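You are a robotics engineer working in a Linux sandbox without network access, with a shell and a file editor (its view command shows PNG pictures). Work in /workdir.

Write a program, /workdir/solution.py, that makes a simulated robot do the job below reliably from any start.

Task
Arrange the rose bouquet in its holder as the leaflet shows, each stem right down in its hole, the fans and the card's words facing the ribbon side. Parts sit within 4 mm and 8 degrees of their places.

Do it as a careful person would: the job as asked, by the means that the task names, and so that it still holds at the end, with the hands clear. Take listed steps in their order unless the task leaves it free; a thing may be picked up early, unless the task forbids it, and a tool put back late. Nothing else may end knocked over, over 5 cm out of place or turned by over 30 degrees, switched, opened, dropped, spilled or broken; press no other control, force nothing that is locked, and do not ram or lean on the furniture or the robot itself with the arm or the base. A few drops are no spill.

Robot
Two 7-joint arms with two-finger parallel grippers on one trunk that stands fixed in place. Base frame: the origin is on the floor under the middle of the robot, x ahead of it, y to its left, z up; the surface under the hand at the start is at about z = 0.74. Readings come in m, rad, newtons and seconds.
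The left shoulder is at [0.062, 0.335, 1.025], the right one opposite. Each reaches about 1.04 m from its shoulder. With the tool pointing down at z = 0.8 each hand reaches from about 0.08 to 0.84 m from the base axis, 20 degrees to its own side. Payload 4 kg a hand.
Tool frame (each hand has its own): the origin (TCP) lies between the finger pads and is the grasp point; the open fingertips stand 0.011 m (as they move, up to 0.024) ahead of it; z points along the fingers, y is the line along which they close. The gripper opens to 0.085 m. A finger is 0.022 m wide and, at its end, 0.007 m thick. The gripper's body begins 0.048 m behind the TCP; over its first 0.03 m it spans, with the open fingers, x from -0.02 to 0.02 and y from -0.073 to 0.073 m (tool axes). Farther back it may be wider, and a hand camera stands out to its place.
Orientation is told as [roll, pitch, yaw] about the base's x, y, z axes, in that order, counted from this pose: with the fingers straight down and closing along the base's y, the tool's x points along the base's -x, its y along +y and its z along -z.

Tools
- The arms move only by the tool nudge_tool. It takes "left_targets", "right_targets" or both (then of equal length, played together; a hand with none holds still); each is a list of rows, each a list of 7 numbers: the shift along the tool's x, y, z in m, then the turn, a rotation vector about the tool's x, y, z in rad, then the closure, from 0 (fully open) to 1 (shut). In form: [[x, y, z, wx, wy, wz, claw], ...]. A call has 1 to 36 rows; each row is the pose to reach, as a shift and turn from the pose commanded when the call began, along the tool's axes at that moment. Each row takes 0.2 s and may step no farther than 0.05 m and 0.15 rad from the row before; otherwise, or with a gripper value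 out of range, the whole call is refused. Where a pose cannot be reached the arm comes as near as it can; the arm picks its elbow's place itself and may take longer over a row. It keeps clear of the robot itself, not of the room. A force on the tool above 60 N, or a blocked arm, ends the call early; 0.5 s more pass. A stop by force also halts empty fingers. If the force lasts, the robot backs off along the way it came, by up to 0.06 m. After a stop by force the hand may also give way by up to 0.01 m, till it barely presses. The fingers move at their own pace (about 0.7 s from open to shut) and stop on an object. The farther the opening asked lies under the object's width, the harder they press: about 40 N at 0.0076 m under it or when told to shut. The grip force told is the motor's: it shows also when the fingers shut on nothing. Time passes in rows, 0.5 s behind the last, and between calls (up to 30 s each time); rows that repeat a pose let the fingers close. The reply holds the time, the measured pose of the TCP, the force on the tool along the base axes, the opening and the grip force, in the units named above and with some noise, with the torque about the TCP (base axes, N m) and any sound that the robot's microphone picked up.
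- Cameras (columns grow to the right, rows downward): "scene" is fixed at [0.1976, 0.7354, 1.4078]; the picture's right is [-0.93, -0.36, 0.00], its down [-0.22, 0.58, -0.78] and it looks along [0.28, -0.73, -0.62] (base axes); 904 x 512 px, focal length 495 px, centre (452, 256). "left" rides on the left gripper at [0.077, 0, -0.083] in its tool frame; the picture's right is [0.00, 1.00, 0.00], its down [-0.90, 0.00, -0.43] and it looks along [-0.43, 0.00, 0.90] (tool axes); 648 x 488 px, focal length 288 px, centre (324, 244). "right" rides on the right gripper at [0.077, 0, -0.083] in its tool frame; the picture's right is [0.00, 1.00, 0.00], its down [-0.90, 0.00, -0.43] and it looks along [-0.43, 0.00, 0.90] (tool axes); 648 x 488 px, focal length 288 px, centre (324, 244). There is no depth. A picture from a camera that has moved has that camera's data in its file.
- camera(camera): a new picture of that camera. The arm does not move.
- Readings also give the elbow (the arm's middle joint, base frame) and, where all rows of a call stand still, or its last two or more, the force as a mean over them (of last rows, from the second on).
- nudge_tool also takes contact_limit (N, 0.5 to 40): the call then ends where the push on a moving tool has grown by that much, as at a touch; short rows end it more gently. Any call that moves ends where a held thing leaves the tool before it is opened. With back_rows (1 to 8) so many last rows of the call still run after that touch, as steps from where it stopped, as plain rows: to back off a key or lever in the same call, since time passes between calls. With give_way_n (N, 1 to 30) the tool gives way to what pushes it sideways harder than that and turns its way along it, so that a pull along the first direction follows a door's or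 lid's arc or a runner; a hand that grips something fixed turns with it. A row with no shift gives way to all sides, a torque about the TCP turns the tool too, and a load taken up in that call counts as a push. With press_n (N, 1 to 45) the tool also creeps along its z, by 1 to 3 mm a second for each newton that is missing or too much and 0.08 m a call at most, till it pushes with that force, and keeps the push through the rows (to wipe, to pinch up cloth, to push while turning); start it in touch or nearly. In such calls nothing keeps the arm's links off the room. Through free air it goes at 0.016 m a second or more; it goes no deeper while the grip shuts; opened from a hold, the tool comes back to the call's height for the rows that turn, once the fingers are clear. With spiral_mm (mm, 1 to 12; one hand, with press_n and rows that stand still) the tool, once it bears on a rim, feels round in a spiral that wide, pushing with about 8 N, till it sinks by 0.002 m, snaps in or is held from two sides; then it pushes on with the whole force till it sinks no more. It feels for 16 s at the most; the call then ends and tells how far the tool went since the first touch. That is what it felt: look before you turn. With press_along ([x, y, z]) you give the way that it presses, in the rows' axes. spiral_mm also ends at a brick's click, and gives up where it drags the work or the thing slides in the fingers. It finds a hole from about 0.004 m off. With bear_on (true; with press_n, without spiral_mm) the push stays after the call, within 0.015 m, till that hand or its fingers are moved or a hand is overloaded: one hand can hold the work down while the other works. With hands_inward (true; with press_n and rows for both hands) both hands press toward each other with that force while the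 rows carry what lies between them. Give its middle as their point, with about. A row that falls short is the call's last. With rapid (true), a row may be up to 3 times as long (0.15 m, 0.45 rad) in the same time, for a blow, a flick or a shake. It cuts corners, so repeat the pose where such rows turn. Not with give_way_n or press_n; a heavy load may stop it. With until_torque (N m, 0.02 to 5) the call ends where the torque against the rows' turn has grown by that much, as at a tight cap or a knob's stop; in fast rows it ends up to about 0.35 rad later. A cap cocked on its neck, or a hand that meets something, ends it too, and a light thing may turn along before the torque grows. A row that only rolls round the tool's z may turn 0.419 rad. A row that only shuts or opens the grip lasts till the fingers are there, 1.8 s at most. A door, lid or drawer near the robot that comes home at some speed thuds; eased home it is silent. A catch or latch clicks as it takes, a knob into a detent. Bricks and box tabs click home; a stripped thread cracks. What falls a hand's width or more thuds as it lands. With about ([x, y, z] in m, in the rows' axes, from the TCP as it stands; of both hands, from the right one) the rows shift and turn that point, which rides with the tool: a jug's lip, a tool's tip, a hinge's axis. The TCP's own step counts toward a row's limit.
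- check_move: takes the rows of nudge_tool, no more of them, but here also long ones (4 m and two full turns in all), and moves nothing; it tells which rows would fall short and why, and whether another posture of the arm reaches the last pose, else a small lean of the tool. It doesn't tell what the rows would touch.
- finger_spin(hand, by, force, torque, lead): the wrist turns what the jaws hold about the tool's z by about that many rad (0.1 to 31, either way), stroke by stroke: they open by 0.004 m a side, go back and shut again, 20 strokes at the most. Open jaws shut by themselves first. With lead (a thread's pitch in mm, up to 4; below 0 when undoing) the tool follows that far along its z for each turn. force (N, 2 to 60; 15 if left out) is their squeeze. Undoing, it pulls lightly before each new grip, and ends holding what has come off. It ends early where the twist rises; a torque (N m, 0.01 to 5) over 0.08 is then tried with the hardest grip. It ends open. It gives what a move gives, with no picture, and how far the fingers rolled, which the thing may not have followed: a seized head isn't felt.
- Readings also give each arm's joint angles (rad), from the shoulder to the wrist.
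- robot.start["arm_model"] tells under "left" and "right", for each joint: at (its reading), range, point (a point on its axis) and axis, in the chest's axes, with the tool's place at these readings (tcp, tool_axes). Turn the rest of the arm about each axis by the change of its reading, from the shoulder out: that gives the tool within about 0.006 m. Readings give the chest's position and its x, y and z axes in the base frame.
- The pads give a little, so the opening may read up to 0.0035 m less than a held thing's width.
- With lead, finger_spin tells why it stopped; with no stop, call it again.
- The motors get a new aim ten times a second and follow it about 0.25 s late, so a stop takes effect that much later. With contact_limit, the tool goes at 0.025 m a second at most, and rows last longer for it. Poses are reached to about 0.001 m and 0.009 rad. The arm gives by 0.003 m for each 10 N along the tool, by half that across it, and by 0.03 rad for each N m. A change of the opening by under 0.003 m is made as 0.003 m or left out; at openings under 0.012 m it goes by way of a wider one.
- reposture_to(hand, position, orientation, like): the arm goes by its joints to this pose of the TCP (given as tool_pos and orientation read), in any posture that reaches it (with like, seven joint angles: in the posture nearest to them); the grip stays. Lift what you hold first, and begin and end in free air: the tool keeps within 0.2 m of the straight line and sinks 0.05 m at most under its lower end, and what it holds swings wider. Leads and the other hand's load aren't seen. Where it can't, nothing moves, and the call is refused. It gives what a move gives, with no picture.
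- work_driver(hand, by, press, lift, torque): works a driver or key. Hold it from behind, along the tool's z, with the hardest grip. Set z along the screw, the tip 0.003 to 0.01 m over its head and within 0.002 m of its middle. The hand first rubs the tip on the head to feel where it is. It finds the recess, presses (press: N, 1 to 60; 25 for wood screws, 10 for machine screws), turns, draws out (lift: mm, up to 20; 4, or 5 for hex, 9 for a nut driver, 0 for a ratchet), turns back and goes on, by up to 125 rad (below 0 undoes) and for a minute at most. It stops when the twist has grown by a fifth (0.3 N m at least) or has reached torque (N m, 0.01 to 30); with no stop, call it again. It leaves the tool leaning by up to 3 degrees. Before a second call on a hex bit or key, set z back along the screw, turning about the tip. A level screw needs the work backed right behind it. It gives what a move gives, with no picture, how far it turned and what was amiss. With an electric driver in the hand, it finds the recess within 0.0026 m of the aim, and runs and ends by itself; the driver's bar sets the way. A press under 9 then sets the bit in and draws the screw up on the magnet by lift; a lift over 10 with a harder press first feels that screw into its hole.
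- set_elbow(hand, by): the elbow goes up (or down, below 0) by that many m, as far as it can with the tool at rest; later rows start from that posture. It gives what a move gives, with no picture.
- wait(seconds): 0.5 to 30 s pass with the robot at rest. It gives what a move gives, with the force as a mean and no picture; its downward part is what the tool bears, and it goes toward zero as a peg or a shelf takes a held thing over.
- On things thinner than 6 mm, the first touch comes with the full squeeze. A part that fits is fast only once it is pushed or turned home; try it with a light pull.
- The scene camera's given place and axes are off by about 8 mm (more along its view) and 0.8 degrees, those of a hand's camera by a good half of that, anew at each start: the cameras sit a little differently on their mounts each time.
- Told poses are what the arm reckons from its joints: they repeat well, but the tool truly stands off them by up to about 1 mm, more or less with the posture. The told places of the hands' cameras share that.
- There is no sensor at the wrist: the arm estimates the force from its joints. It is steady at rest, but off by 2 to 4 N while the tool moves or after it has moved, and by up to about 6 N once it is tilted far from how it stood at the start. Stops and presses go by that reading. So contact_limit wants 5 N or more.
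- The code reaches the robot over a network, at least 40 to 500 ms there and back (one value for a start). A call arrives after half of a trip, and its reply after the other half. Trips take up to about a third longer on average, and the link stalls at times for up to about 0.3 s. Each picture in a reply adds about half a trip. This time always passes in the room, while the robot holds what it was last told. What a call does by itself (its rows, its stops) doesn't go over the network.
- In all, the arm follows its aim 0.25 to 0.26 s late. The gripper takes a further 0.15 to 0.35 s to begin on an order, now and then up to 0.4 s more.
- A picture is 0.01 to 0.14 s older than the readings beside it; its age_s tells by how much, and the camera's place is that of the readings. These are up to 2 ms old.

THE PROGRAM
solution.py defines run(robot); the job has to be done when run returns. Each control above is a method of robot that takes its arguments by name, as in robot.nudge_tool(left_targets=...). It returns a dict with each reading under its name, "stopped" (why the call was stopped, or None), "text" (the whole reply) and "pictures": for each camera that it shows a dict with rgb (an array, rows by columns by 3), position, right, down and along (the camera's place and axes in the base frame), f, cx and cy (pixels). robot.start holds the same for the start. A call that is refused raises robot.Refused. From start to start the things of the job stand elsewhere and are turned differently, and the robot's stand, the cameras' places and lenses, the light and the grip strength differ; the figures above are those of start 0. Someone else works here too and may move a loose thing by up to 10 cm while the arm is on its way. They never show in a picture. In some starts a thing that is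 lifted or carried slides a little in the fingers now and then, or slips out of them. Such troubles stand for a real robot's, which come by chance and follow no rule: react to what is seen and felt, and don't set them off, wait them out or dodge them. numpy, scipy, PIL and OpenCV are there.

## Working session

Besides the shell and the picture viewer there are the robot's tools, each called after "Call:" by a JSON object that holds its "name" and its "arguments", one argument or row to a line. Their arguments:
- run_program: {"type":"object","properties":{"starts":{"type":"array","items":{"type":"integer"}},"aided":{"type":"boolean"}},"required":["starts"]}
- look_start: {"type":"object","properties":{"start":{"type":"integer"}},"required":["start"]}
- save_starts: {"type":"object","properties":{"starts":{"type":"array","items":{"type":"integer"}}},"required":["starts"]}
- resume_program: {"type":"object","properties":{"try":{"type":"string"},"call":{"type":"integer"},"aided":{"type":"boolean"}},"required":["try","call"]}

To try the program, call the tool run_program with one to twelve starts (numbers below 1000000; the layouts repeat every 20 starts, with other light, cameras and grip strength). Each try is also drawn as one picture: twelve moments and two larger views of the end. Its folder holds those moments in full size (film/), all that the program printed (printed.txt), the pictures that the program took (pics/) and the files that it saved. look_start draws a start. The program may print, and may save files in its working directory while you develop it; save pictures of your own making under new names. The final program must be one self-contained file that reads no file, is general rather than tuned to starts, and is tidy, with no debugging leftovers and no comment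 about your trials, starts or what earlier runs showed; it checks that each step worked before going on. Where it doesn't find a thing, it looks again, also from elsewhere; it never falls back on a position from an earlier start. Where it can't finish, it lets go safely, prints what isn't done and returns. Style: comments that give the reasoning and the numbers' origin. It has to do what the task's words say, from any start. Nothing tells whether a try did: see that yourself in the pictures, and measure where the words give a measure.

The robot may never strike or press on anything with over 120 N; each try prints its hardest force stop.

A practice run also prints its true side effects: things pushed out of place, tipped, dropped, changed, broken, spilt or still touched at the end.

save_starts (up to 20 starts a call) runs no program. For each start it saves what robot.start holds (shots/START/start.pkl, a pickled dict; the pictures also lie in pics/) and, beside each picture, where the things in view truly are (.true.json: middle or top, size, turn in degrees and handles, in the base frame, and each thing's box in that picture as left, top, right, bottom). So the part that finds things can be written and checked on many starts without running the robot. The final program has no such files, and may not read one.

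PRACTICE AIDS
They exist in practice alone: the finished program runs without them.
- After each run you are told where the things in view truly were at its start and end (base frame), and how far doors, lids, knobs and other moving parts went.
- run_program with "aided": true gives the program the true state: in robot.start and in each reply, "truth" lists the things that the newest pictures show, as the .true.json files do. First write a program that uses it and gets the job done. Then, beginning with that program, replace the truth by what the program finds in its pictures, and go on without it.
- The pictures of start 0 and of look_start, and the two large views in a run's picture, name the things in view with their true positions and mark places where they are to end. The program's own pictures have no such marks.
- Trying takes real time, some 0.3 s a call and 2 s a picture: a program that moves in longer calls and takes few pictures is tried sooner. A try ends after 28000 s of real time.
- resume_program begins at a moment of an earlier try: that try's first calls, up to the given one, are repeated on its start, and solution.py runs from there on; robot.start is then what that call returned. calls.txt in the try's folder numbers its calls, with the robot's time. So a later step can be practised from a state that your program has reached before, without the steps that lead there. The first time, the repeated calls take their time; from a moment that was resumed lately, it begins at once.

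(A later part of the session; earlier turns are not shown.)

```bash
cd /workdir && cat src/i_hands.py src/j_job.py
```

```text
# ----------------------------------------------------------------------------------------------
# Handling one part
# ----------------------------------------------------------------------------------------------

HOME = 0.005           # a part that is stopped this near the bottom has reached it
TOO_DEEP = 0.003       # a hard bottom is felt within this of where it should be
GIVE = 0.012           # the arm and the pads give by so much before a touch is felt
CREEP = 0.0012         # per row: a stop comes 0.25 s late, and each further mm pushes with 3 N more


class Hands:
    def __init__(self, cell, planner):
        self.cell, self.scene, self.planner = cell, cell.scene, planner

    def check_load(self, arm):
        if not arm.holds_something():
            raise Surprise(f"the {arm.load.kind.name} is no longer in the {arm.side} hand")

    def feel(self, arm, goal, last=0.012):
        """Goes straight to a pose, slowly over the last stretch, and stops at a touch. Returns how far short it ends."""
        way = arm.tool[:3, 3] - goal[:3, 3]
        stopped = length(way) > last + 0.002 and arm.glide(shifted(goal, last * unit(way)), 0.004, contact_limit=TOUCH)
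        stopped = stopped or arm.glide(goal, 1.5 * CREEP, contact_limit=TOUCH)
        return length(arm.tool[:3, 3] - goal[:3, 3]) if stopped else 0.0

    def approach(self, plan):
        """Brings the fingers to where their way in begins, and makes sure that the part is still there."""
        arm, part, visit = plan.arm, plan.part, plan.pick
        arm.set_opening(visit.opening)
        self.cell.begin(arm, visit)
        arm.glide(shifted(visit.tool, visit.way_in))
        present = self.scene.still_there(part, self.cell.snap(arm))
        part.score = 0         # whatever happens from here on may shift it
        if not present:
            raise Setback(f"the {part.kind.name} is no longer where it was seen")

    def pick(self, plan):
        arm, part, grip, visit = plan.arm, plan.part, plan.grip, plan.pick
        self.approach(plan)
        self.planner.failures.append(visit.tool)       # until the part is up
        # A stick that lies on the ground is caught only by fingers that touch the ground.
        gap = clearance(carry(visit.tool, FINGER_ENDS)[None], self.scene.solids(part))[0]
        deeper = max(gap + 0.002, 0) if part.kind in SHEETS and not part.standing and gap < 0.005 else 0
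        short, fault = self.feel(arm, shifted(visit.tool, -deeper * Z)), "the fingers met something on their way to"
        if short < GROPE + 0.001:
            arm.glide(shifted(arm.tool, unit(visit.way_in) * 0.001 * (short > 0)))
            arm.set_opening(0)
            # Foam gives by half, and so do the leaves of a sprig.
            held = arm.holds_something() and 0.35 * grip.width < arm.width < grip.width + 0.004
            fault = None if held else f"the fingers shut to {arm.width * 1000:.0f} mm on"
        if fault:
            arm.set_opening(visit.opening)
            arm.glide(shifted(arm.tool, visit.way_in), 0.01)
            raise Setback(f"{fault} the {part.kind.name}")
        self.scene.loose.remove(part)
        arm.load, arm.grip, arm.hold = part, grip, inverse(grip.place)
        arm.glide(shifted(arm.tool, visit.way_out), 0.005)
        self.check_load(arm)
        self.planner.failures.pop()

    def drag(self, plan):
        """The pads hold on the part better than it does on the table. Where it ends is left to the next look."""
        arm, visit = plan.arm, plan.pick
        self.approach(plan)
        self.planner.failures = [visit.tool]
        self.feel(arm, shifted(visit.tool, -0.02 * Z), 0.025)
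        arm.glide(shifted(arm.tool, visit.way_out), 0.006, press_n=TOUCH, press_along=(-arm.tool[2, :3]).tolist())
        arm.glide(shifted(arm.tool, visit.way_in), 0.01)
        plan.part.place, plan.part.laid = shifted(plan.part.place, visit.way_out), plan.part.laid + 1
        self.planner.drag_goals.append(plan.part.middle)

    def gauge_strip(self, arm):
        view = self.cell.snap(arm)
        view.told = inverse(arm.tool) @ view.told
        found = find_held_strip(view, arm.load.kind, inverse(arm.grip.place))
        if not found.certain:
            raise Setback(f"the holes of the {arm.load.kind.name} are not to be seen in the hand")
        arm.hold = found.place

    def gauge_stem(self, arm, raised):
        """Measures how the stem sits in the fingers.

        The other hand's camera stands still while the wrist spins in quarter turns, so its own error
        cancels. The hand steps aside each time: the stem is what differs between the pictures.
        """
        kind, watcher = arm.load.kind, self.cell.other(arm)
        tools, posture, lookout = self.planner.station(arm, watcher, raised)
        self.cell.travel(arm, posture)
        self.cell.travel(watcher, lookout, make_way=False)
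        views = []
        for tool in tools:
            arm.glide(tool)
            self.check_load(arm)
            view = self.cell.snap(watcher)
            view.told = inverse(arm.tool) @ view.told
            views.append(view)
        contrast = 0.27 if kind is FAN else 0.45      # a fan's stick is of pale wood
        found = Survey(views, change_evidence(views, contrast)).find_held(kind, arm.grip)
        if not found.certain:
            raise Setback(f"the stem of the {kind.name} is not to be seen in the hand")
        arm.hold = found.place

    def let_go(self, arm, visit):
        part, arm.load = arm.load, None
        arm.set_opening(visit.opening)
        arm.glide(shifted(arm.tool, visit.way_out), 0.006)
        return part

    def sink(self, arm, slot, down, early):
        """Lowers the load from just over its slot until the bottom is felt, or to so far short of it.
        Returns False if it has met the rim instead."""
        def held_up(goal, above, stride, limit):
            return arm.glide(shifted(down, goal * Z), stride, contact_limit=limit) and (arm.tool - down)[2, 3] > above

        # Foam is soft: a stem that has missed its hole may sink 23 mm into it before a touch is felt.
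        inside = max(early, slot.depth - (0.024 if slot.foam else ENTERED)) if slot.depth else HOME
        if held_up(inside, inside, CREEP, TOUCH):
            return False
        if not early and held_up(-GIVE, HOME, 1.5 * CREEP, TOUCH + 1):      # it rubs in its hole
            held_up(-GIVE, HOME, CREEP, 2 * TOUCH)
        return True

    def seat(self, arm, slot, visit, wary):
        """Sets the load into its slot. Where it meets the rim, it is lifted and tried a little aside:
        sliding it over the foam would turn it in the fingers. A wary hand doesn't let go of a fan that
        has gone too deep: if it has slid since it was measured, it may have passed beside its socket."""
        base = self.scene.base(slot)
        self.cell.begin(arm, visit)
        self.check_load(arm)
        if self.scene.moved(Survey([self.cell.snap(arm)]), base) is not None:
            raise Setback(f"the {base.kind.name} is no longer where it was seen")
        planned = visit.tool @ arm.hold
        place = pose(self.scene.goal(slot)[:3, 3], planned[:3, :3])
        early = round((planned - place)[2, 3], 3)
        over = ((slot.depth or STRIP_DEPTHS[slot.kind]) + 0.007) * Z
        for number, aside in enumerate([0 * Z] + (ring(0.003, 6) if slot.depth else ring(0.002, 4))):
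            if not slot.depth:
                self.gauge_strip(arm)
            down = place @ pose(aside) @ inverse(arm.hold)
            if not number and self.feel(arm, shifted(down, over), 0) > 0.005:
                break
            arm.glide(shifted(down, over))
            entered = self.sink(arm, slot, down, early)
            self.check_load(arm)
            if wary and slot.kind is FAN and (arm.tool - down)[2, 3] < -TOO_DEEP:
                arm.glide(shifted(down, over), 0.004)
                break
            if entered:
                arm.glide(shifted(arm.tool, 0.001 * Z))
                return replace(self.let_go(arm, visit), place=place, standing=True, score=1.0)
            arm.glide(shifted(arm.tool, (over - (arm.tool - down)[:3, 3]) * Z), 0.004)
        arm.glide(shifted(visit.tool, visit.way_in), 0.005)
        raise Setback(f"the {slot.name} did not go down")

    def lay_down(self, arm, near):
        visit, lying = self.planner.bed(arm, near)
        if not visit:
            raise Setback(f"no place to lay the {arm.load.kind.name} down")
        self.cell.begin(arm, visit)
        self.check_load(arm)
        self.feel(arm, shifted(visit.tool, -0.002 * Z), 0.02)
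        return replace(lying, laid=self.let_go(arm, visit).laid)


# ----------------------------------------------------------------------------------------------
# The job
# ----------------------------------------------------------------------------------------------

MOST_STEPS = 160       # the job takes 36 if each part can go straight to its slot
MOST_SETBACKS = 40
MOST_SURVEYS = 24
MOST_ATTEMPTS = 4      # at a slot, with one grip
FAULTS = Setback, LookupError, ValueError, cv2.error      # the last three from a fit that has nothing to go by
# Where the right and the left camera aim in a survey: first at the middles of the table's halves,
# then, while something is missing, toward its near, far and left parts.
SURVEY_AIMS = [[(0.49, -0.28), (0.46, 0.24)], [(0.40, -0.12), (0.44, 0.46)], [(0.58, -0.36), (0.56, 0.10)]]


@dataclass
class Errand:
    """What is to become of the part in the hand."""
    slot: Slot
    origin: np.ndarray
    attempts: int = 0


class Job:
    def __init__(self, robot):
        self.cell = Cell(robot)
        self.scene, self.planner = self.cell.scene, Planner(self.cell)
        self.hands = Hands(self.cell, self.planner)
        self.arms = self.cell.right, self.cell.left
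        self.surveys = 0
        self.survey_due = True
        self.errand = None
        self.measured = None       # the arm that has measured the holder or a board since it was last touched, and which

    def loaded(self):
        return next((arm for arm in self.arms if arm.load), None)

    def survey_table(self):
        """Pictures of the whole table, from other sides each time, until all parts are accounted for."""
        for aims in SURVEY_AIMS:
            views, phase = [], 0.2 + 0.4 * self.surveys
            self.surveys += 1
            for arm, aim in zip(self.arms, aims):
                views += self.cell.look(arm, overview(np.r_[aim, TABLE + 0.04], phase))
                if not self.scene.holder:
                    calibrate(arm, [view for view in views if view.arm is arm])
                    balance(arm, [view for view in views if view.arm is arm])
            self.scene.find_furniture(views)
            self.scene.take_stock(self.scene.survey(views), list(self.scene.loose))
            if not self.scene.missing():
                break
        self.survey_due, self.measured = False, None

    def inspect(self, arm, slot, slope=73 * DEG, count=3):
        """Measures a slot with the camera of the arm that will fill it, and checks what is in the holder."""
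        base = self.scene.base(slot)
        for _ in range(3):
            target = carry(base.place, slot.mouth * (1 if slot.board else [0.6, 0.5, 1]))
            survey = Survey(self.cell.look(arm, self.cell.round_about(arm, target, slope, 0.24, count)))
            if not self.scene.follow(survey, base):
                break
        self.measured = arm, base
        if slot.board:
            self.scene.put(base, survey.by_empty_holes(base))
            return
        seen = self.scene.measure_holes(survey)
        for filled in self.scene.slots:
            if filled.part and self.scene.check_slot(survey, filled, seen) is False:
                self.scene.loose.append(replace(filled.part, score=0))
                filled.part = None
                raise Surprise(f"the {filled.name} is not to be seen in its place")

    def look_closely(self, arm, part):
        """Returns the parts that this look has found, or found again."""
        count, slope = (3, 62 * DEG) if part.standing else (4, 60 * DEG)
        target = part.middle if part.standing else carry(part.place, part.kind.middle * 0.7)
        views = self.cell.look(arm, self.cell.round_about(arm, target, slope, 0.25, count))
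        survey = self.scene.survey(views)
        for board in self.scene.boards:
            if board.solids()[-1].distance(target) < 0.15:      # from farther off too little of it shows
                self.scene.follow(survey, board)
        near = [other for other in self.scene.loose if length(other.middle - part.middle) < 0.12]
        self.scene.take_stock(survey, near, {other.kind for other in near})
        return [other for other in self.scene.loose if other.certain and length(other.middle - part.middle) < 0.12]

    def next_plan(self):
        """A plan whose part, and whose slot, the acting arm has just seen for itself; None if all slots are filled."""
        seen, plan = {}, None
        for _ in range(10):
            slots = self.scene.next_slots()
            if not slots:
                return None
            parts = [part for part in self.scene.loose if any(slot.kind is part.kind for slot in slots)]
            doubted = next((part for part in parts if not part.certain and part not in seen), None)
            if doubted:
                arm = self.planner.nearer_first(doubted.middle)[0]
                seen |= {doubted: None} | dict.fromkeys(self.look_closely(arm, doubted), arm)
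                continue
            parts = [part for part in parts if part.certain]
            # The arm that has looked keeps the task, unless its look has shown that to be much harder.
            again = plan and self.planner.choose([part for part in parts if seen.get(part) is plan.arm] or parts, slots, [plan.arm])
            plan = again if again and again.cost < plan.cost + 1.5 else self.planner.choose(parts, slots)
            if not plan:
                raise Surprise(f"no part for the {slots[0].name} " + ("can be gripped" if parts else "is to be seen"))
            if plan.slot and self.measured != (plan.arm, self.scene.base(plan.slot)):
                self.inspect(plan.arm, plan.slot)
            elif seen.get(plan.part) is plan.arm:
                return plan
            seen |= dict.fromkeys(self.look_closely(plan.arm, plan.part), plan.arm)
        raise Surprise("the parts don't look the same from one look to the next")

    def take_next(self):
        plan = self.next_plan()
        if plan and plan.grip:
            self.errand = Errand(plan.slot, plan.part.middle)
            self.hands.pick(plan)
        elif plan:
            self.hands.drag(plan)
            if length(plan.part.middle - self.scene.holder.middle) < 0.3:      # it may have shoved the holder
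                self.inspect(plan.arm, self.scene.slots[1])

    def deliver(self, arm):
        """Brings the load to its slot. If that keeps failing it is put aside, to be gripped anew."""
        errand = self.errand
        self.hands.check_load(arm)
        if errand.slot and errand.attempts >= MOST_ATTEMPTS:
            holes = [] if errand.slot.board else self.planner.parking(arm.load)
            errand.slot, errand.attempts = next((hole for hole in holes if self.planner.seat(arm, hole)), None), 0
        errand.attempts += 1
        slot = errand.slot
        if not slot:
            part = self.hands.lay_down(arm, errand.origin)
        else:
            if self.measured != (arm, self.scene.base(slot)):
                self.inspect(arm, slot)
            if not slot.depth:
                self.hands.gauge_strip(arm)
            elif arm.grip.final or arm.grip.width > STEM:
                self.hands.gauge_stem(arm, 0.04 * (errand.attempts - 1))
            visit = self.planner.seat(arm, slot)
            if not visit:
                errand.attempts = MOST_ATTEMPTS
                raise Setback(f"the {slot.name} can't be set in as it is held")
            self.measured = None
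            part = self.hands.seat(arm, slot, visit, wary=errand.attempts < 3)
        if slot in self.scene.slots:
            slot.part = part
        else:
            self.scene.loose.append(replace(part, laid=part.laid + 1))

    def step(self):
        """Does the next thing that is due. Returns False once a last look has found all parts in their slots."""
        if self.loaded():
            self.deliver(self.loaded())
        elif self.survey_due:
            if not self.surveys:
                self.cell.unfold()
            self.survey_table()
        elif self.scene.open_slots():
            self.take_next()
        else:
            self.inspect(self.planner.nearer_first(self.scene.holder.middle)[0], self.scene.slots[1], 58 * DEG, 4)
            return False
        return True

    def take_note(self, fault):
        print(f"Setback: {fault}")
        self.survey_due |= type(fault) is not Setback
        if self.loaded() and not self.loaded().holds_something():
            self.loaded().load, self.survey_due = None, True

    def finish(self):
        """Puts down what is still held, draws both arms back and tells what is left."""
        for arm in self.arms:
            try:
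                if arm.load:
                    self.scene.loose.append(self.hands.lay_down(arm, self.errand.origin))
                self.cell.rest(arm)
            except FAULTS as fault:
                self.take_note(fault)
        for slot in self.scene.open_slots():
            print(f"Not done: the {slot.name}")

    def do(self):
        setbacks = 0
        for _ in range(MOST_STEPS):
            try:
                if setbacks >= MOST_SETBACKS or self.surveys > MOST_SURVEYS or not self.step():
                    break
            except FAULTS as fault:
                setbacks += 1
                self.take_note(fault)
        self.finish()


def run(robot):
    Job(robot).do()
```

Call:
{"name": "run_program", "arguments": {
  "starts": [168,169,170,171,172,173]
}}

```text
start 168: the program ran to its end; ended at 4165 s after 2280 calls; force stops 0; side effects: none; picture: runs/034_start168/film.png
truly, at the start (base frame, m): bouquet holder middle [0.46, 0.063, 0.775], turned 10.0 degrees; low foam strip middle [0.343, 0.34, 0.77], turned -90.0 degrees; medium foam strip middle [0.417, 0.341, 0.78], turned -90.0 degrees; tall foam strip middle [0.491, 0.342, 0.79], turned -90.0 degrees; short rose middle [0.306, -0.166, 0.755], turned 21.0 degrees; short rose middle [0.353, -0.277, 0.802], turned -84.0 degrees; short rose middle [0.361, -0.354, 0.802], turned -84.0 degrees; short rose middle [0.369, -0.064, 0.756], turned 86.0 degrees; short rose middle [0.43, -0.269, 0.802], turned -84.0 degrees; short rose middle [0.437, -0.347, 0.802], turned -84.0 degrees; short rose middle [0.501, -0.185, 0.802], turned -84.0 degrees; short rose middle [0.51, -0.259, 0.802], turned -81.0 degrees; short rose middle [0.531, -0.27, 0.805], turned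 -59.0 degrees; eucalyptus sprig middle [0.58, -0.175, 0.827], turned -84.0 degrees; eucalyptus sprig middle [0.587, -0.253, 0.827], turned -84.0 degrees; card pick middle [0.59, -0.332, 0.828], turned -84.0 degrees
truly, at the end (base frame, m): bouquet holder middle [0.46, 0.063, 0.775], turned 10.0 degrees; low foam strip middle [0.471, 0.008, 0.768], turned -171.0 degrees; medium foam strip middle [0.463, 0.057, 0.778], turned -170.0 degrees; tall foam strip middle [0.455, 0.104, 0.788], turned 9.0 degrees; short rose middle [0.418, 0.0, 0.808], turned 137.0 degrees; short rose middle [0.521, 0.017, 0.808], turned -41.0 degrees; short rose middle [0.47, 0.007, 0.808], turned -36.0 degrees; short rose middle [0.487, 0.062, 0.828], turned -58.0 degrees; short rose middle [0.436, 0.053, 0.828], turned -123.0 degrees; short rose middle [0.385, 0.045, 0.828], turned 10.0 degrees; short rose middle [0.408, 0.095, 0.848], turned -22.0 degrees; short rose middle [0.539, 0.069, 0.828], turned -66.0 degrees; short rose middle [0.499, 0.11, 0.848], turned -129.0 degrees; eucalyptus sprig middle [0.363, 0.091, 0.873], turned -44.0 degrees; eucalyptus sprig middle [0.544, 0.122, 0.873], turned -135.0 degrees; card pick middle [0.456, 0.106, 0.874], turned 10.0 degrees
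Setback: the medium strip is no longer where it was seen
Setback: the right arm was stopped on its way: stopped in row 7 (right hand): the arm was blocked (upper arm on something outside); the commanded pose is now the measured one
Setback: no part for the red rose in hole 4 of the back row is to be seen
Setback: the eucalyptus sprig in hole 5 of the back row is not to be seen in its place
Setback: no part for the eucalyptus sprig in hole 5 of the back row is to be seen
Setback: no part for the eucalyptus sprig in hole 5 of the back row is to be seen

start 169: the program ran to its end; ended at 2745 s after 1502 calls; force stops 0; side effects: none; picture: runs/034_start169/film.png
truly, at the start (base frame, m): bouquet holder middle [0.486, 0.152, 0.775], turned 3.0 degrees; low foam strip middle [0.311, 0.43, 0.768], turned 101.0 degrees; medium foam strip middle [0.428, 0.397, 0.78], turned -89.0 degrees; tall foam strip middle [0.502, 0.399, 0.79], turned -89.0 degrees; short rose middle [0.353, -0.061, 0.766], turned 84.0 degrees; short rose middle [0.385, -0.141, 0.765], turned 164.0 degrees; short rose middle [0.366, -0.323, 0.756], turned -88.0 degrees; short rose middle [0.425, -0.1, 0.802], turned -91.0 degrees; short rose middle [0.428, -0.179, 0.802], turned -93.0 degrees; short rose middle [0.452, -0.241, 0.768], turned 159.0 degrees; short rose middle [0.536, -0.042, 0.756], turned -57.0 degrees; short rose middle [0.503, -0.178, 0.802], turned -90.0 degrees; short rose middle [0.53, -0.275, 0.77], turned 161.0 degrees; eucalyptus sprig middle [0.626, -0.056, 0.755], turned -177.0 degrees; eucalyptus sprig middle [0.582, -0.179, 0.827], turned -90.0 degrees; card pick middle [0.581, -0.26, 0.828], turned -90.0 degrees
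truly, at the end (base frame, m): bouquet holder middle [0.487, 0.152, 0.775], turned 3.0 degrees; low foam strip middle [0.49, 0.096, 0.768], turned 3.0 degrees; medium foam strip middle [0.488, 0.145, 0.778], turned -177.0 degrees; tall foam strip middle [0.486, 0.193, 0.788], turned -177.0 degrees; short rose middle [0.438, 0.092, 0.808], turned -162.0 degrees; short rose middle [0.541, 0.097, 0.808], turned 51.0 degrees; short rose middle [0.461, 0.142, 0.828], turned 15.0 degrees; short rose middle [0.515, 0.148, 0.828], turned -68.0 degrees; short rose middle [0.492, 0.096, 0.808], turned -50.0 degrees; short rose middle [0.438, 0.192, 0.848], turned 96.0 degrees; short rose middle [0.567, 0.15, 0.828], turned -162.0 degrees; short rose middle [0.412, 0.14, 0.828], turned -34.0 degrees; short rose middle [0.53, 0.194, 0.848], turned -158.0 degrees; eucalyptus sprig middle [0.393, 0.186, 0.873], turned 86.0 degrees; eucalyptus sprig middle [0.578, 0.199, 0.873], turned -53.0 degrees; card pick middle [0.487, 0.194, 0.874], turned 2.0 degrees

start 170: the program ran to its end; ended at 2164 s after 1224 calls; force stops 0; side effects: none; picture: runs/034_start170/film.png
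truly, at the start (base frame, m): bouquet holder middle [0.418, -0.008, 0.775], turned -82.0 degrees; low foam strip middle [0.335, 0.288, 0.77], turned -94.0 degrees; medium foam strip middle [0.408, 0.313, 0.78], turned 94.0 degrees; tall foam strip middle [0.483, 0.278, 0.79], turned -94.0 degrees; short rose middle [0.349, -0.228, 0.802], turned -86.0 degrees; short rose middle [0.355, -0.308, 0.802], turned -86.0 degrees; short rose middle [0.36, -0.385, 0.802], turned -86.0 degrees; short rose middle [0.426, -0.223, 0.802], turned -86.0 degrees; short rose middle [0.432, -0.303, 0.802], turned -86.0 degrees; short rose middle [0.451, -0.408, 0.767], turned -89.0 degrees; short rose middle [0.508, -0.148, 0.756], turned -166.0 degrees; short rose middle [0.508, -0.296, 0.802], turned -86.0 degrees; short rose middle [0.523, -0.423, 0.763], turned 142.0 degrees; eucalyptus sprig middle [0.632, -0.193, 0.755], turned 22.0 degrees; eucalyptus sprig middle [0.587, -0.291, 0.827], turned -86.0 degrees; card pick middle [0.586, -0.373, 0.828], turned -86.0 degrees
truly, at the end (base frame, m): bouquet holder middle [0.418, -0.008, 0.775], turned -82.0 degrees; low foam strip middle [0.362, -0.016, 0.768], turned -82.0 degrees; medium foam strip middle [0.411, -0.009, 0.778], turned 98.0 degrees; tall foam strip middle [0.46, -0.003, 0.788], turned -82.0 degrees; short rose middle [0.371, -0.069, 0.808], turned -74.0 degrees; short rose middle [0.354, 0.034, 0.808], turned -40.0 degrees; short rose middle [0.361, -0.017, 0.808], turned -16.0 degrees; short rose middle [0.409, 0.016, 0.828], turned -39.0 degrees; short rose middle [0.416, -0.036, 0.828], turned -64.0 degrees; short rose middle [0.465, -0.047, 0.848], turned -136.0 degrees; short rose middle [0.421,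 -0.084, 0.828], turned -64.0 degrees; short rose middle [0.401, 0.067, 0.828], turned -29.0 degrees; short rose middle [0.455, 0.041, 0.848], turned -123.0 degrees; eucalyptus sprig middle [0.47, -0.091, 0.873], turned 137.0 degrees; eucalyptus sprig middle [0.449, 0.088, 0.873], turned -36.0 degrees; card pick middle [0.457, -0.002, 0.874], turned -82.0 degrees

start 171: the program ran to its end; ended at 3216 s after 1707 calls; force stops 0; side effects: none; picture: runs/034_start171/film.png
truly, at the start (base frame, m): bouquet holder middle [0.374, 0.09, 0.775], turned -5.0 degrees; low foam strip middle [0.271, 0.437, 0.77], turned -92.0 degrees; medium foam strip middle [0.367, 0.443, 0.78], turned -101.0 degrees; tall foam strip middle [0.439, 0.429, 0.79], turned -101.0 degrees; short rose middle [0.298, -0.101, 0.802], turned -90.0 degrees; short rose middle [0.3, -0.18, 0.802], turned -90.0 degrees; short rose middle [0.3, -0.258, 0.802], turned -90.0 degrees; short rose middle [0.375, -0.101, 0.802], turned -90.0 degrees; short rose middle [0.377, -0.18, 0.802], turned -90.0 degrees; short rose middle [0.377, -0.258, 0.802], turned -90.0 degrees; short rose middle [0.452, -0.08, 0.774], turned -10.0 degrees; short rose middle [0.662, -0.116, 0.756], turned -96.0 degrees; short rose middle [0.649, -0.145, 0.759], turned -73.0 degrees; eucalyptus sprig middle [0.525, -0.067, 0.763], turned 94.0 degrees; eucalyptus sprig middle [0.503, -0.405, 0.755], turned -15.0 degrees; card pick middle [0.526, -0.259, 0.828], turned -90.0 degrees
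truly, at the end (base frame, m): bouquet holder middle [0.374, 0.09, 0.775], turned -5.0 degrees; low foam strip middle [0.367, 0.033, 0.768], turned 175.0 degrees; medium foam strip middle [0.372, 0.082, 0.778], turned 175.0 degrees; tall foam strip middle [0.375, 0.131, 0.788], turned -5.0 degrees; short rose middle [0.317, 0.038, 0.808], turned -70.0 degrees; short rose middle [0.421, 0.03, 0.808], turned -83.0 degrees; short rose middle [0.399, 0.081, 0.828], turned 39.0 degrees; short rose middle [0.347, 0.085, 0.828], turned -58.0 degrees; short rose middle [0.369, 0.032, 0.808], turned -91.0 degrees; short rose middle [0.448, 0.075, 0.828], turned -70.0 degrees; short rose middle [0.293, 0.09, 0.828], turned 104.0 degrees; short rose middle [0.331, 0.133, 0.848], turned 105.0 degrees; short rose middle [0.423, 0.128, 0.848], turned -157.0 degrees; eucalyptus sprig middle [0.288, 0.135, 0.873], turned -73.0 degrees; eucalyptus sprig middle [0.468, 0.125, 0.873], turned -24.0 degrees; card pick middle [0.378, 0.133, 0.874], turned -5.0 degrees
Setback: the stem of the red rose is not to be seen in the hand
Setback: the part in the rack did not go down
Setback: the fingers met something on their way to the eucalyptus sprig
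Setback: no part for the card in hole 3 of the back row is to be seen

start 172: the program ran to its end; ended at 3762 s after 2388 calls; force stops 0; side effects: none; picture: runs/034_start172/film.png
truly, at the start (base frame, m): bouquet holder middle [0.52, 0.119, 0.775], turned 7.0 degrees; low foam strip middle [0.393, 0.397, 0.77], turned -90.0 degrees; medium foam strip middle [0.466, 0.381, 0.78], turned 91.0 degrees; tall foam strip middle [0.541, 0.397, 0.79], turned -90.0 degrees; short rose middle [0.422, -0.06, 0.756], turned -83.0 degrees; short rose middle [0.401, -0.183, 0.802], turned -89.0 degrees; short rose middle [0.403, -0.261, 0.802], turned -89.0 degrees; short rose middle [0.475, -0.102, 0.802], turned -89.0 degrees; short rose middle [0.478, -0.182, 0.802], turned -89.0 degrees; short rose middle [0.507, -0.244, 0.766], turned 179.0 degrees; short rose middle [0.553, -0.1, 0.802], turned -89.0 degrees; short rose middle [0.554, -0.182, 0.802], turned -70.0 degrees; short rose middle [0.58, -0.344, 0.756], turned 90.0 degrees; eucalyptus sprig middle [0.628, -0.034, 0.755], turned -115.0 degrees; eucalyptus sprig middle [0.639, -0.134, 0.787], turned -76.0 degrees; card pick middle [0.63, -0.258, 0.828], turned -89.0 degrees
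truly, at the end (base frame, m): bouquet holder middle [0.52, 0.119, 0.775], turned 7.0 degrees; low foam strip middle [0.529, 0.061, 0.768], turned -173.0 degrees; medium foam strip middle [0.523, 0.11, 0.778], turned 7.0 degrees; tall foam strip middle [0.516, 0.159, 0.788], turned -173.0 degrees; short rose middle [0.579, 0.066, 0.808], turned -176.0 degrees; short rose middle [0.478, 0.054, 0.808], turned -72.0 degrees; short rose middle [0.498, 0.108, 0.828], turned 55.0 degrees; short rose middle [0.529, 0.063, 0.808], turned -80.0 degrees; short rose middle [0.547, 0.113, 0.828], turned -51.0 degrees; short rose middle [0.469, 0.154, 0.848], turned -137.0 degrees; short rose middle [0.447, 0.1, 0.828], turned -44.0 degrees; short rose middle [0.601, 0.121, 0.828], turned -19.0 degrees; short rose middle [0.563, 0.166, 0.848], turned 79.0 degrees; eucalyptus sprig middle [0.429, 0.146, 0.873], turned 13.0 degrees; eucalyptus sprig middle [0.607, 0.172, 0.873], turned -169.0 degrees; card pick middle [0.518, 0.161, 0.874], turned 7.0 degrees
Setback: the medium strip did not go down
Setback: the eucalyptus sprig is no longer in the left hand
Setback: the eucalyptus sprig is no longer in the left hand
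Setback: the right arm was stopped on its way: stopped in row 17 (right hand): the held thing left the tool; the commanded pose is now the measured one
Setback: the card is no longer in the right hand
Setback: the fingers shut to 0 mm on the card
Setback: the card in hole 3 of the back row is not to be seen in its place

start 173: the program ran to its end; ended at 2666 s after 1659 calls; force stops 0; side effects: none; picture: runs/034_start173/film.png
truly, at the start (base frame, m): bouquet holder middle [0.428, 0.035, 0.775], turned -161.0 degrees; low foam strip middle [0.347, 0.346, 0.77], turned -100.0 degrees; medium foam strip middle [0.42, 0.333, 0.78], turned -100.0 degrees; tall foam strip middle [0.493, 0.32, 0.79], turned -100.0 degrees; short rose middle [0.317, -0.209, 0.755], turned -36.0 degrees; short rose middle [0.358, -0.318, 0.802], turned -92.0 degrees; short rose middle [0.367, -0.436, 0.76], turned -32.0 degrees; short rose middle [0.388, -0.229, 0.764], turned 9.0 degrees; short rose middle [0.435, -0.32, 0.802], turned -92.0 degrees; short rose middle [0.433, -0.398, 0.802], turned -92.0 degrees; short rose middle [0.514, -0.243, 0.802], turned -92.0 degrees; short rose middle [0.511, -0.321, 0.802], turned -92.0 degrees; short rose middle [0.508, -0.399, 0.802], turned -92.0 degrees; eucalyptus sprig middle [0.568, -0.187, 0.756], turned -10.0 degrees; eucalyptus sprig middle [0.59, -0.322, 0.827], turned -92.0 degrees; card pick middle [0.582, -0.404, 0.828], turned -92.0 degrees
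truly, at the end (base frame, m): bouquet holder middle [0.428, 0.035, 0.775], turned -161.0 degrees; low foam strip middle [0.41, 0.09, 0.768], turned -161.0 degrees; medium foam strip middle [0.426, 0.044, 0.778], turned -161.0 degrees; tall foam strip middle [0.442, -0.003, 0.788], turned -161.0 degrees; short rose middle [0.46, 0.108, 0.808], turned 122.0 degrees; short rose middle [0.362, 0.075, 0.808], turned -39.0 degrees; short rose middle [0.401, 0.034, 0.828], turned -121.0 degrees; short rose middle [0.449, 0.053, 0.828], turned 108.0 degrees; short rose middle [0.411, 0.09, 0.808], turned -41.0 degrees; short rose middle [0.397, -0.017, 0.848], turned 19.0 degrees; short rose middle [0.484, 0.013, 0.848], turned -117.0 degrees; short rose middle [0.353, 0.021, 0.828], turned -49.0 degrees; short rose middle [0.501, 0.072, 0.828], turned 19.0 degrees; eucalyptus sprig middle [0.529, 0.029, 0.873], turned -165.0 degrees; eucalyptus sprig middle [0.355, -0.031, 0.873], turned -67.0 degrees; card pick middle [0.444, -0.004, 0.874], turned -161.0 degrees
Setback: the left arm was stopped on its way: stopped in row 7 (left hand): the held thing left the tool; the commanded pose is now the measured one
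Setback: the part in the fans' stand did not go down
Setback: the left arm was stopped on its way: stopped in row 4 (left hand): the held thing left the tool; the commanded pose is now the measured one
```

```bash
cd /workdir && python3 ends.py 034_start168 034_start169 034_start170 034_start171 034_start172 034_start173; cat ends.py; ls runs/034_start168 | head; cat runs/034_start168/calls.txt | head -5
```

```text
"""ends.py RUN... : the last four pictures of each run -> tmp/a.png"""
import sys,glob,cv2,numpy as np
rows=[]
for run in sys.argv[1:]:
    fs=[f for f in glob.glob(f'/workdir/runs/{run}/pics/*.png')]; fs.sort(key=lambda f:int(f.split('/')[-1].split('_')[0]))
    ims=[cv2.resize(cv2.imread(f)[0:380,94:554],None,fx=0.85,fy=0.85,interpolation=cv2.INTER_AREA) for f in fs[-4:]]
    cv2.putText(ims[0],run,(3,14),0,0.5,(0,255,255)); rows.append(np.hstack(ims))
cv2.imwrite('/workdir/tmp/a.png',np.vstack(rows))
calls.txt
film
film.png
pics
printed.txt
solution.py
1 1.1 s nudge_tool
2 6.1 s reposture_to
3 7.4 s nudge_tool
4 10.4 s reposture_to
5 11.8 s check_move
```

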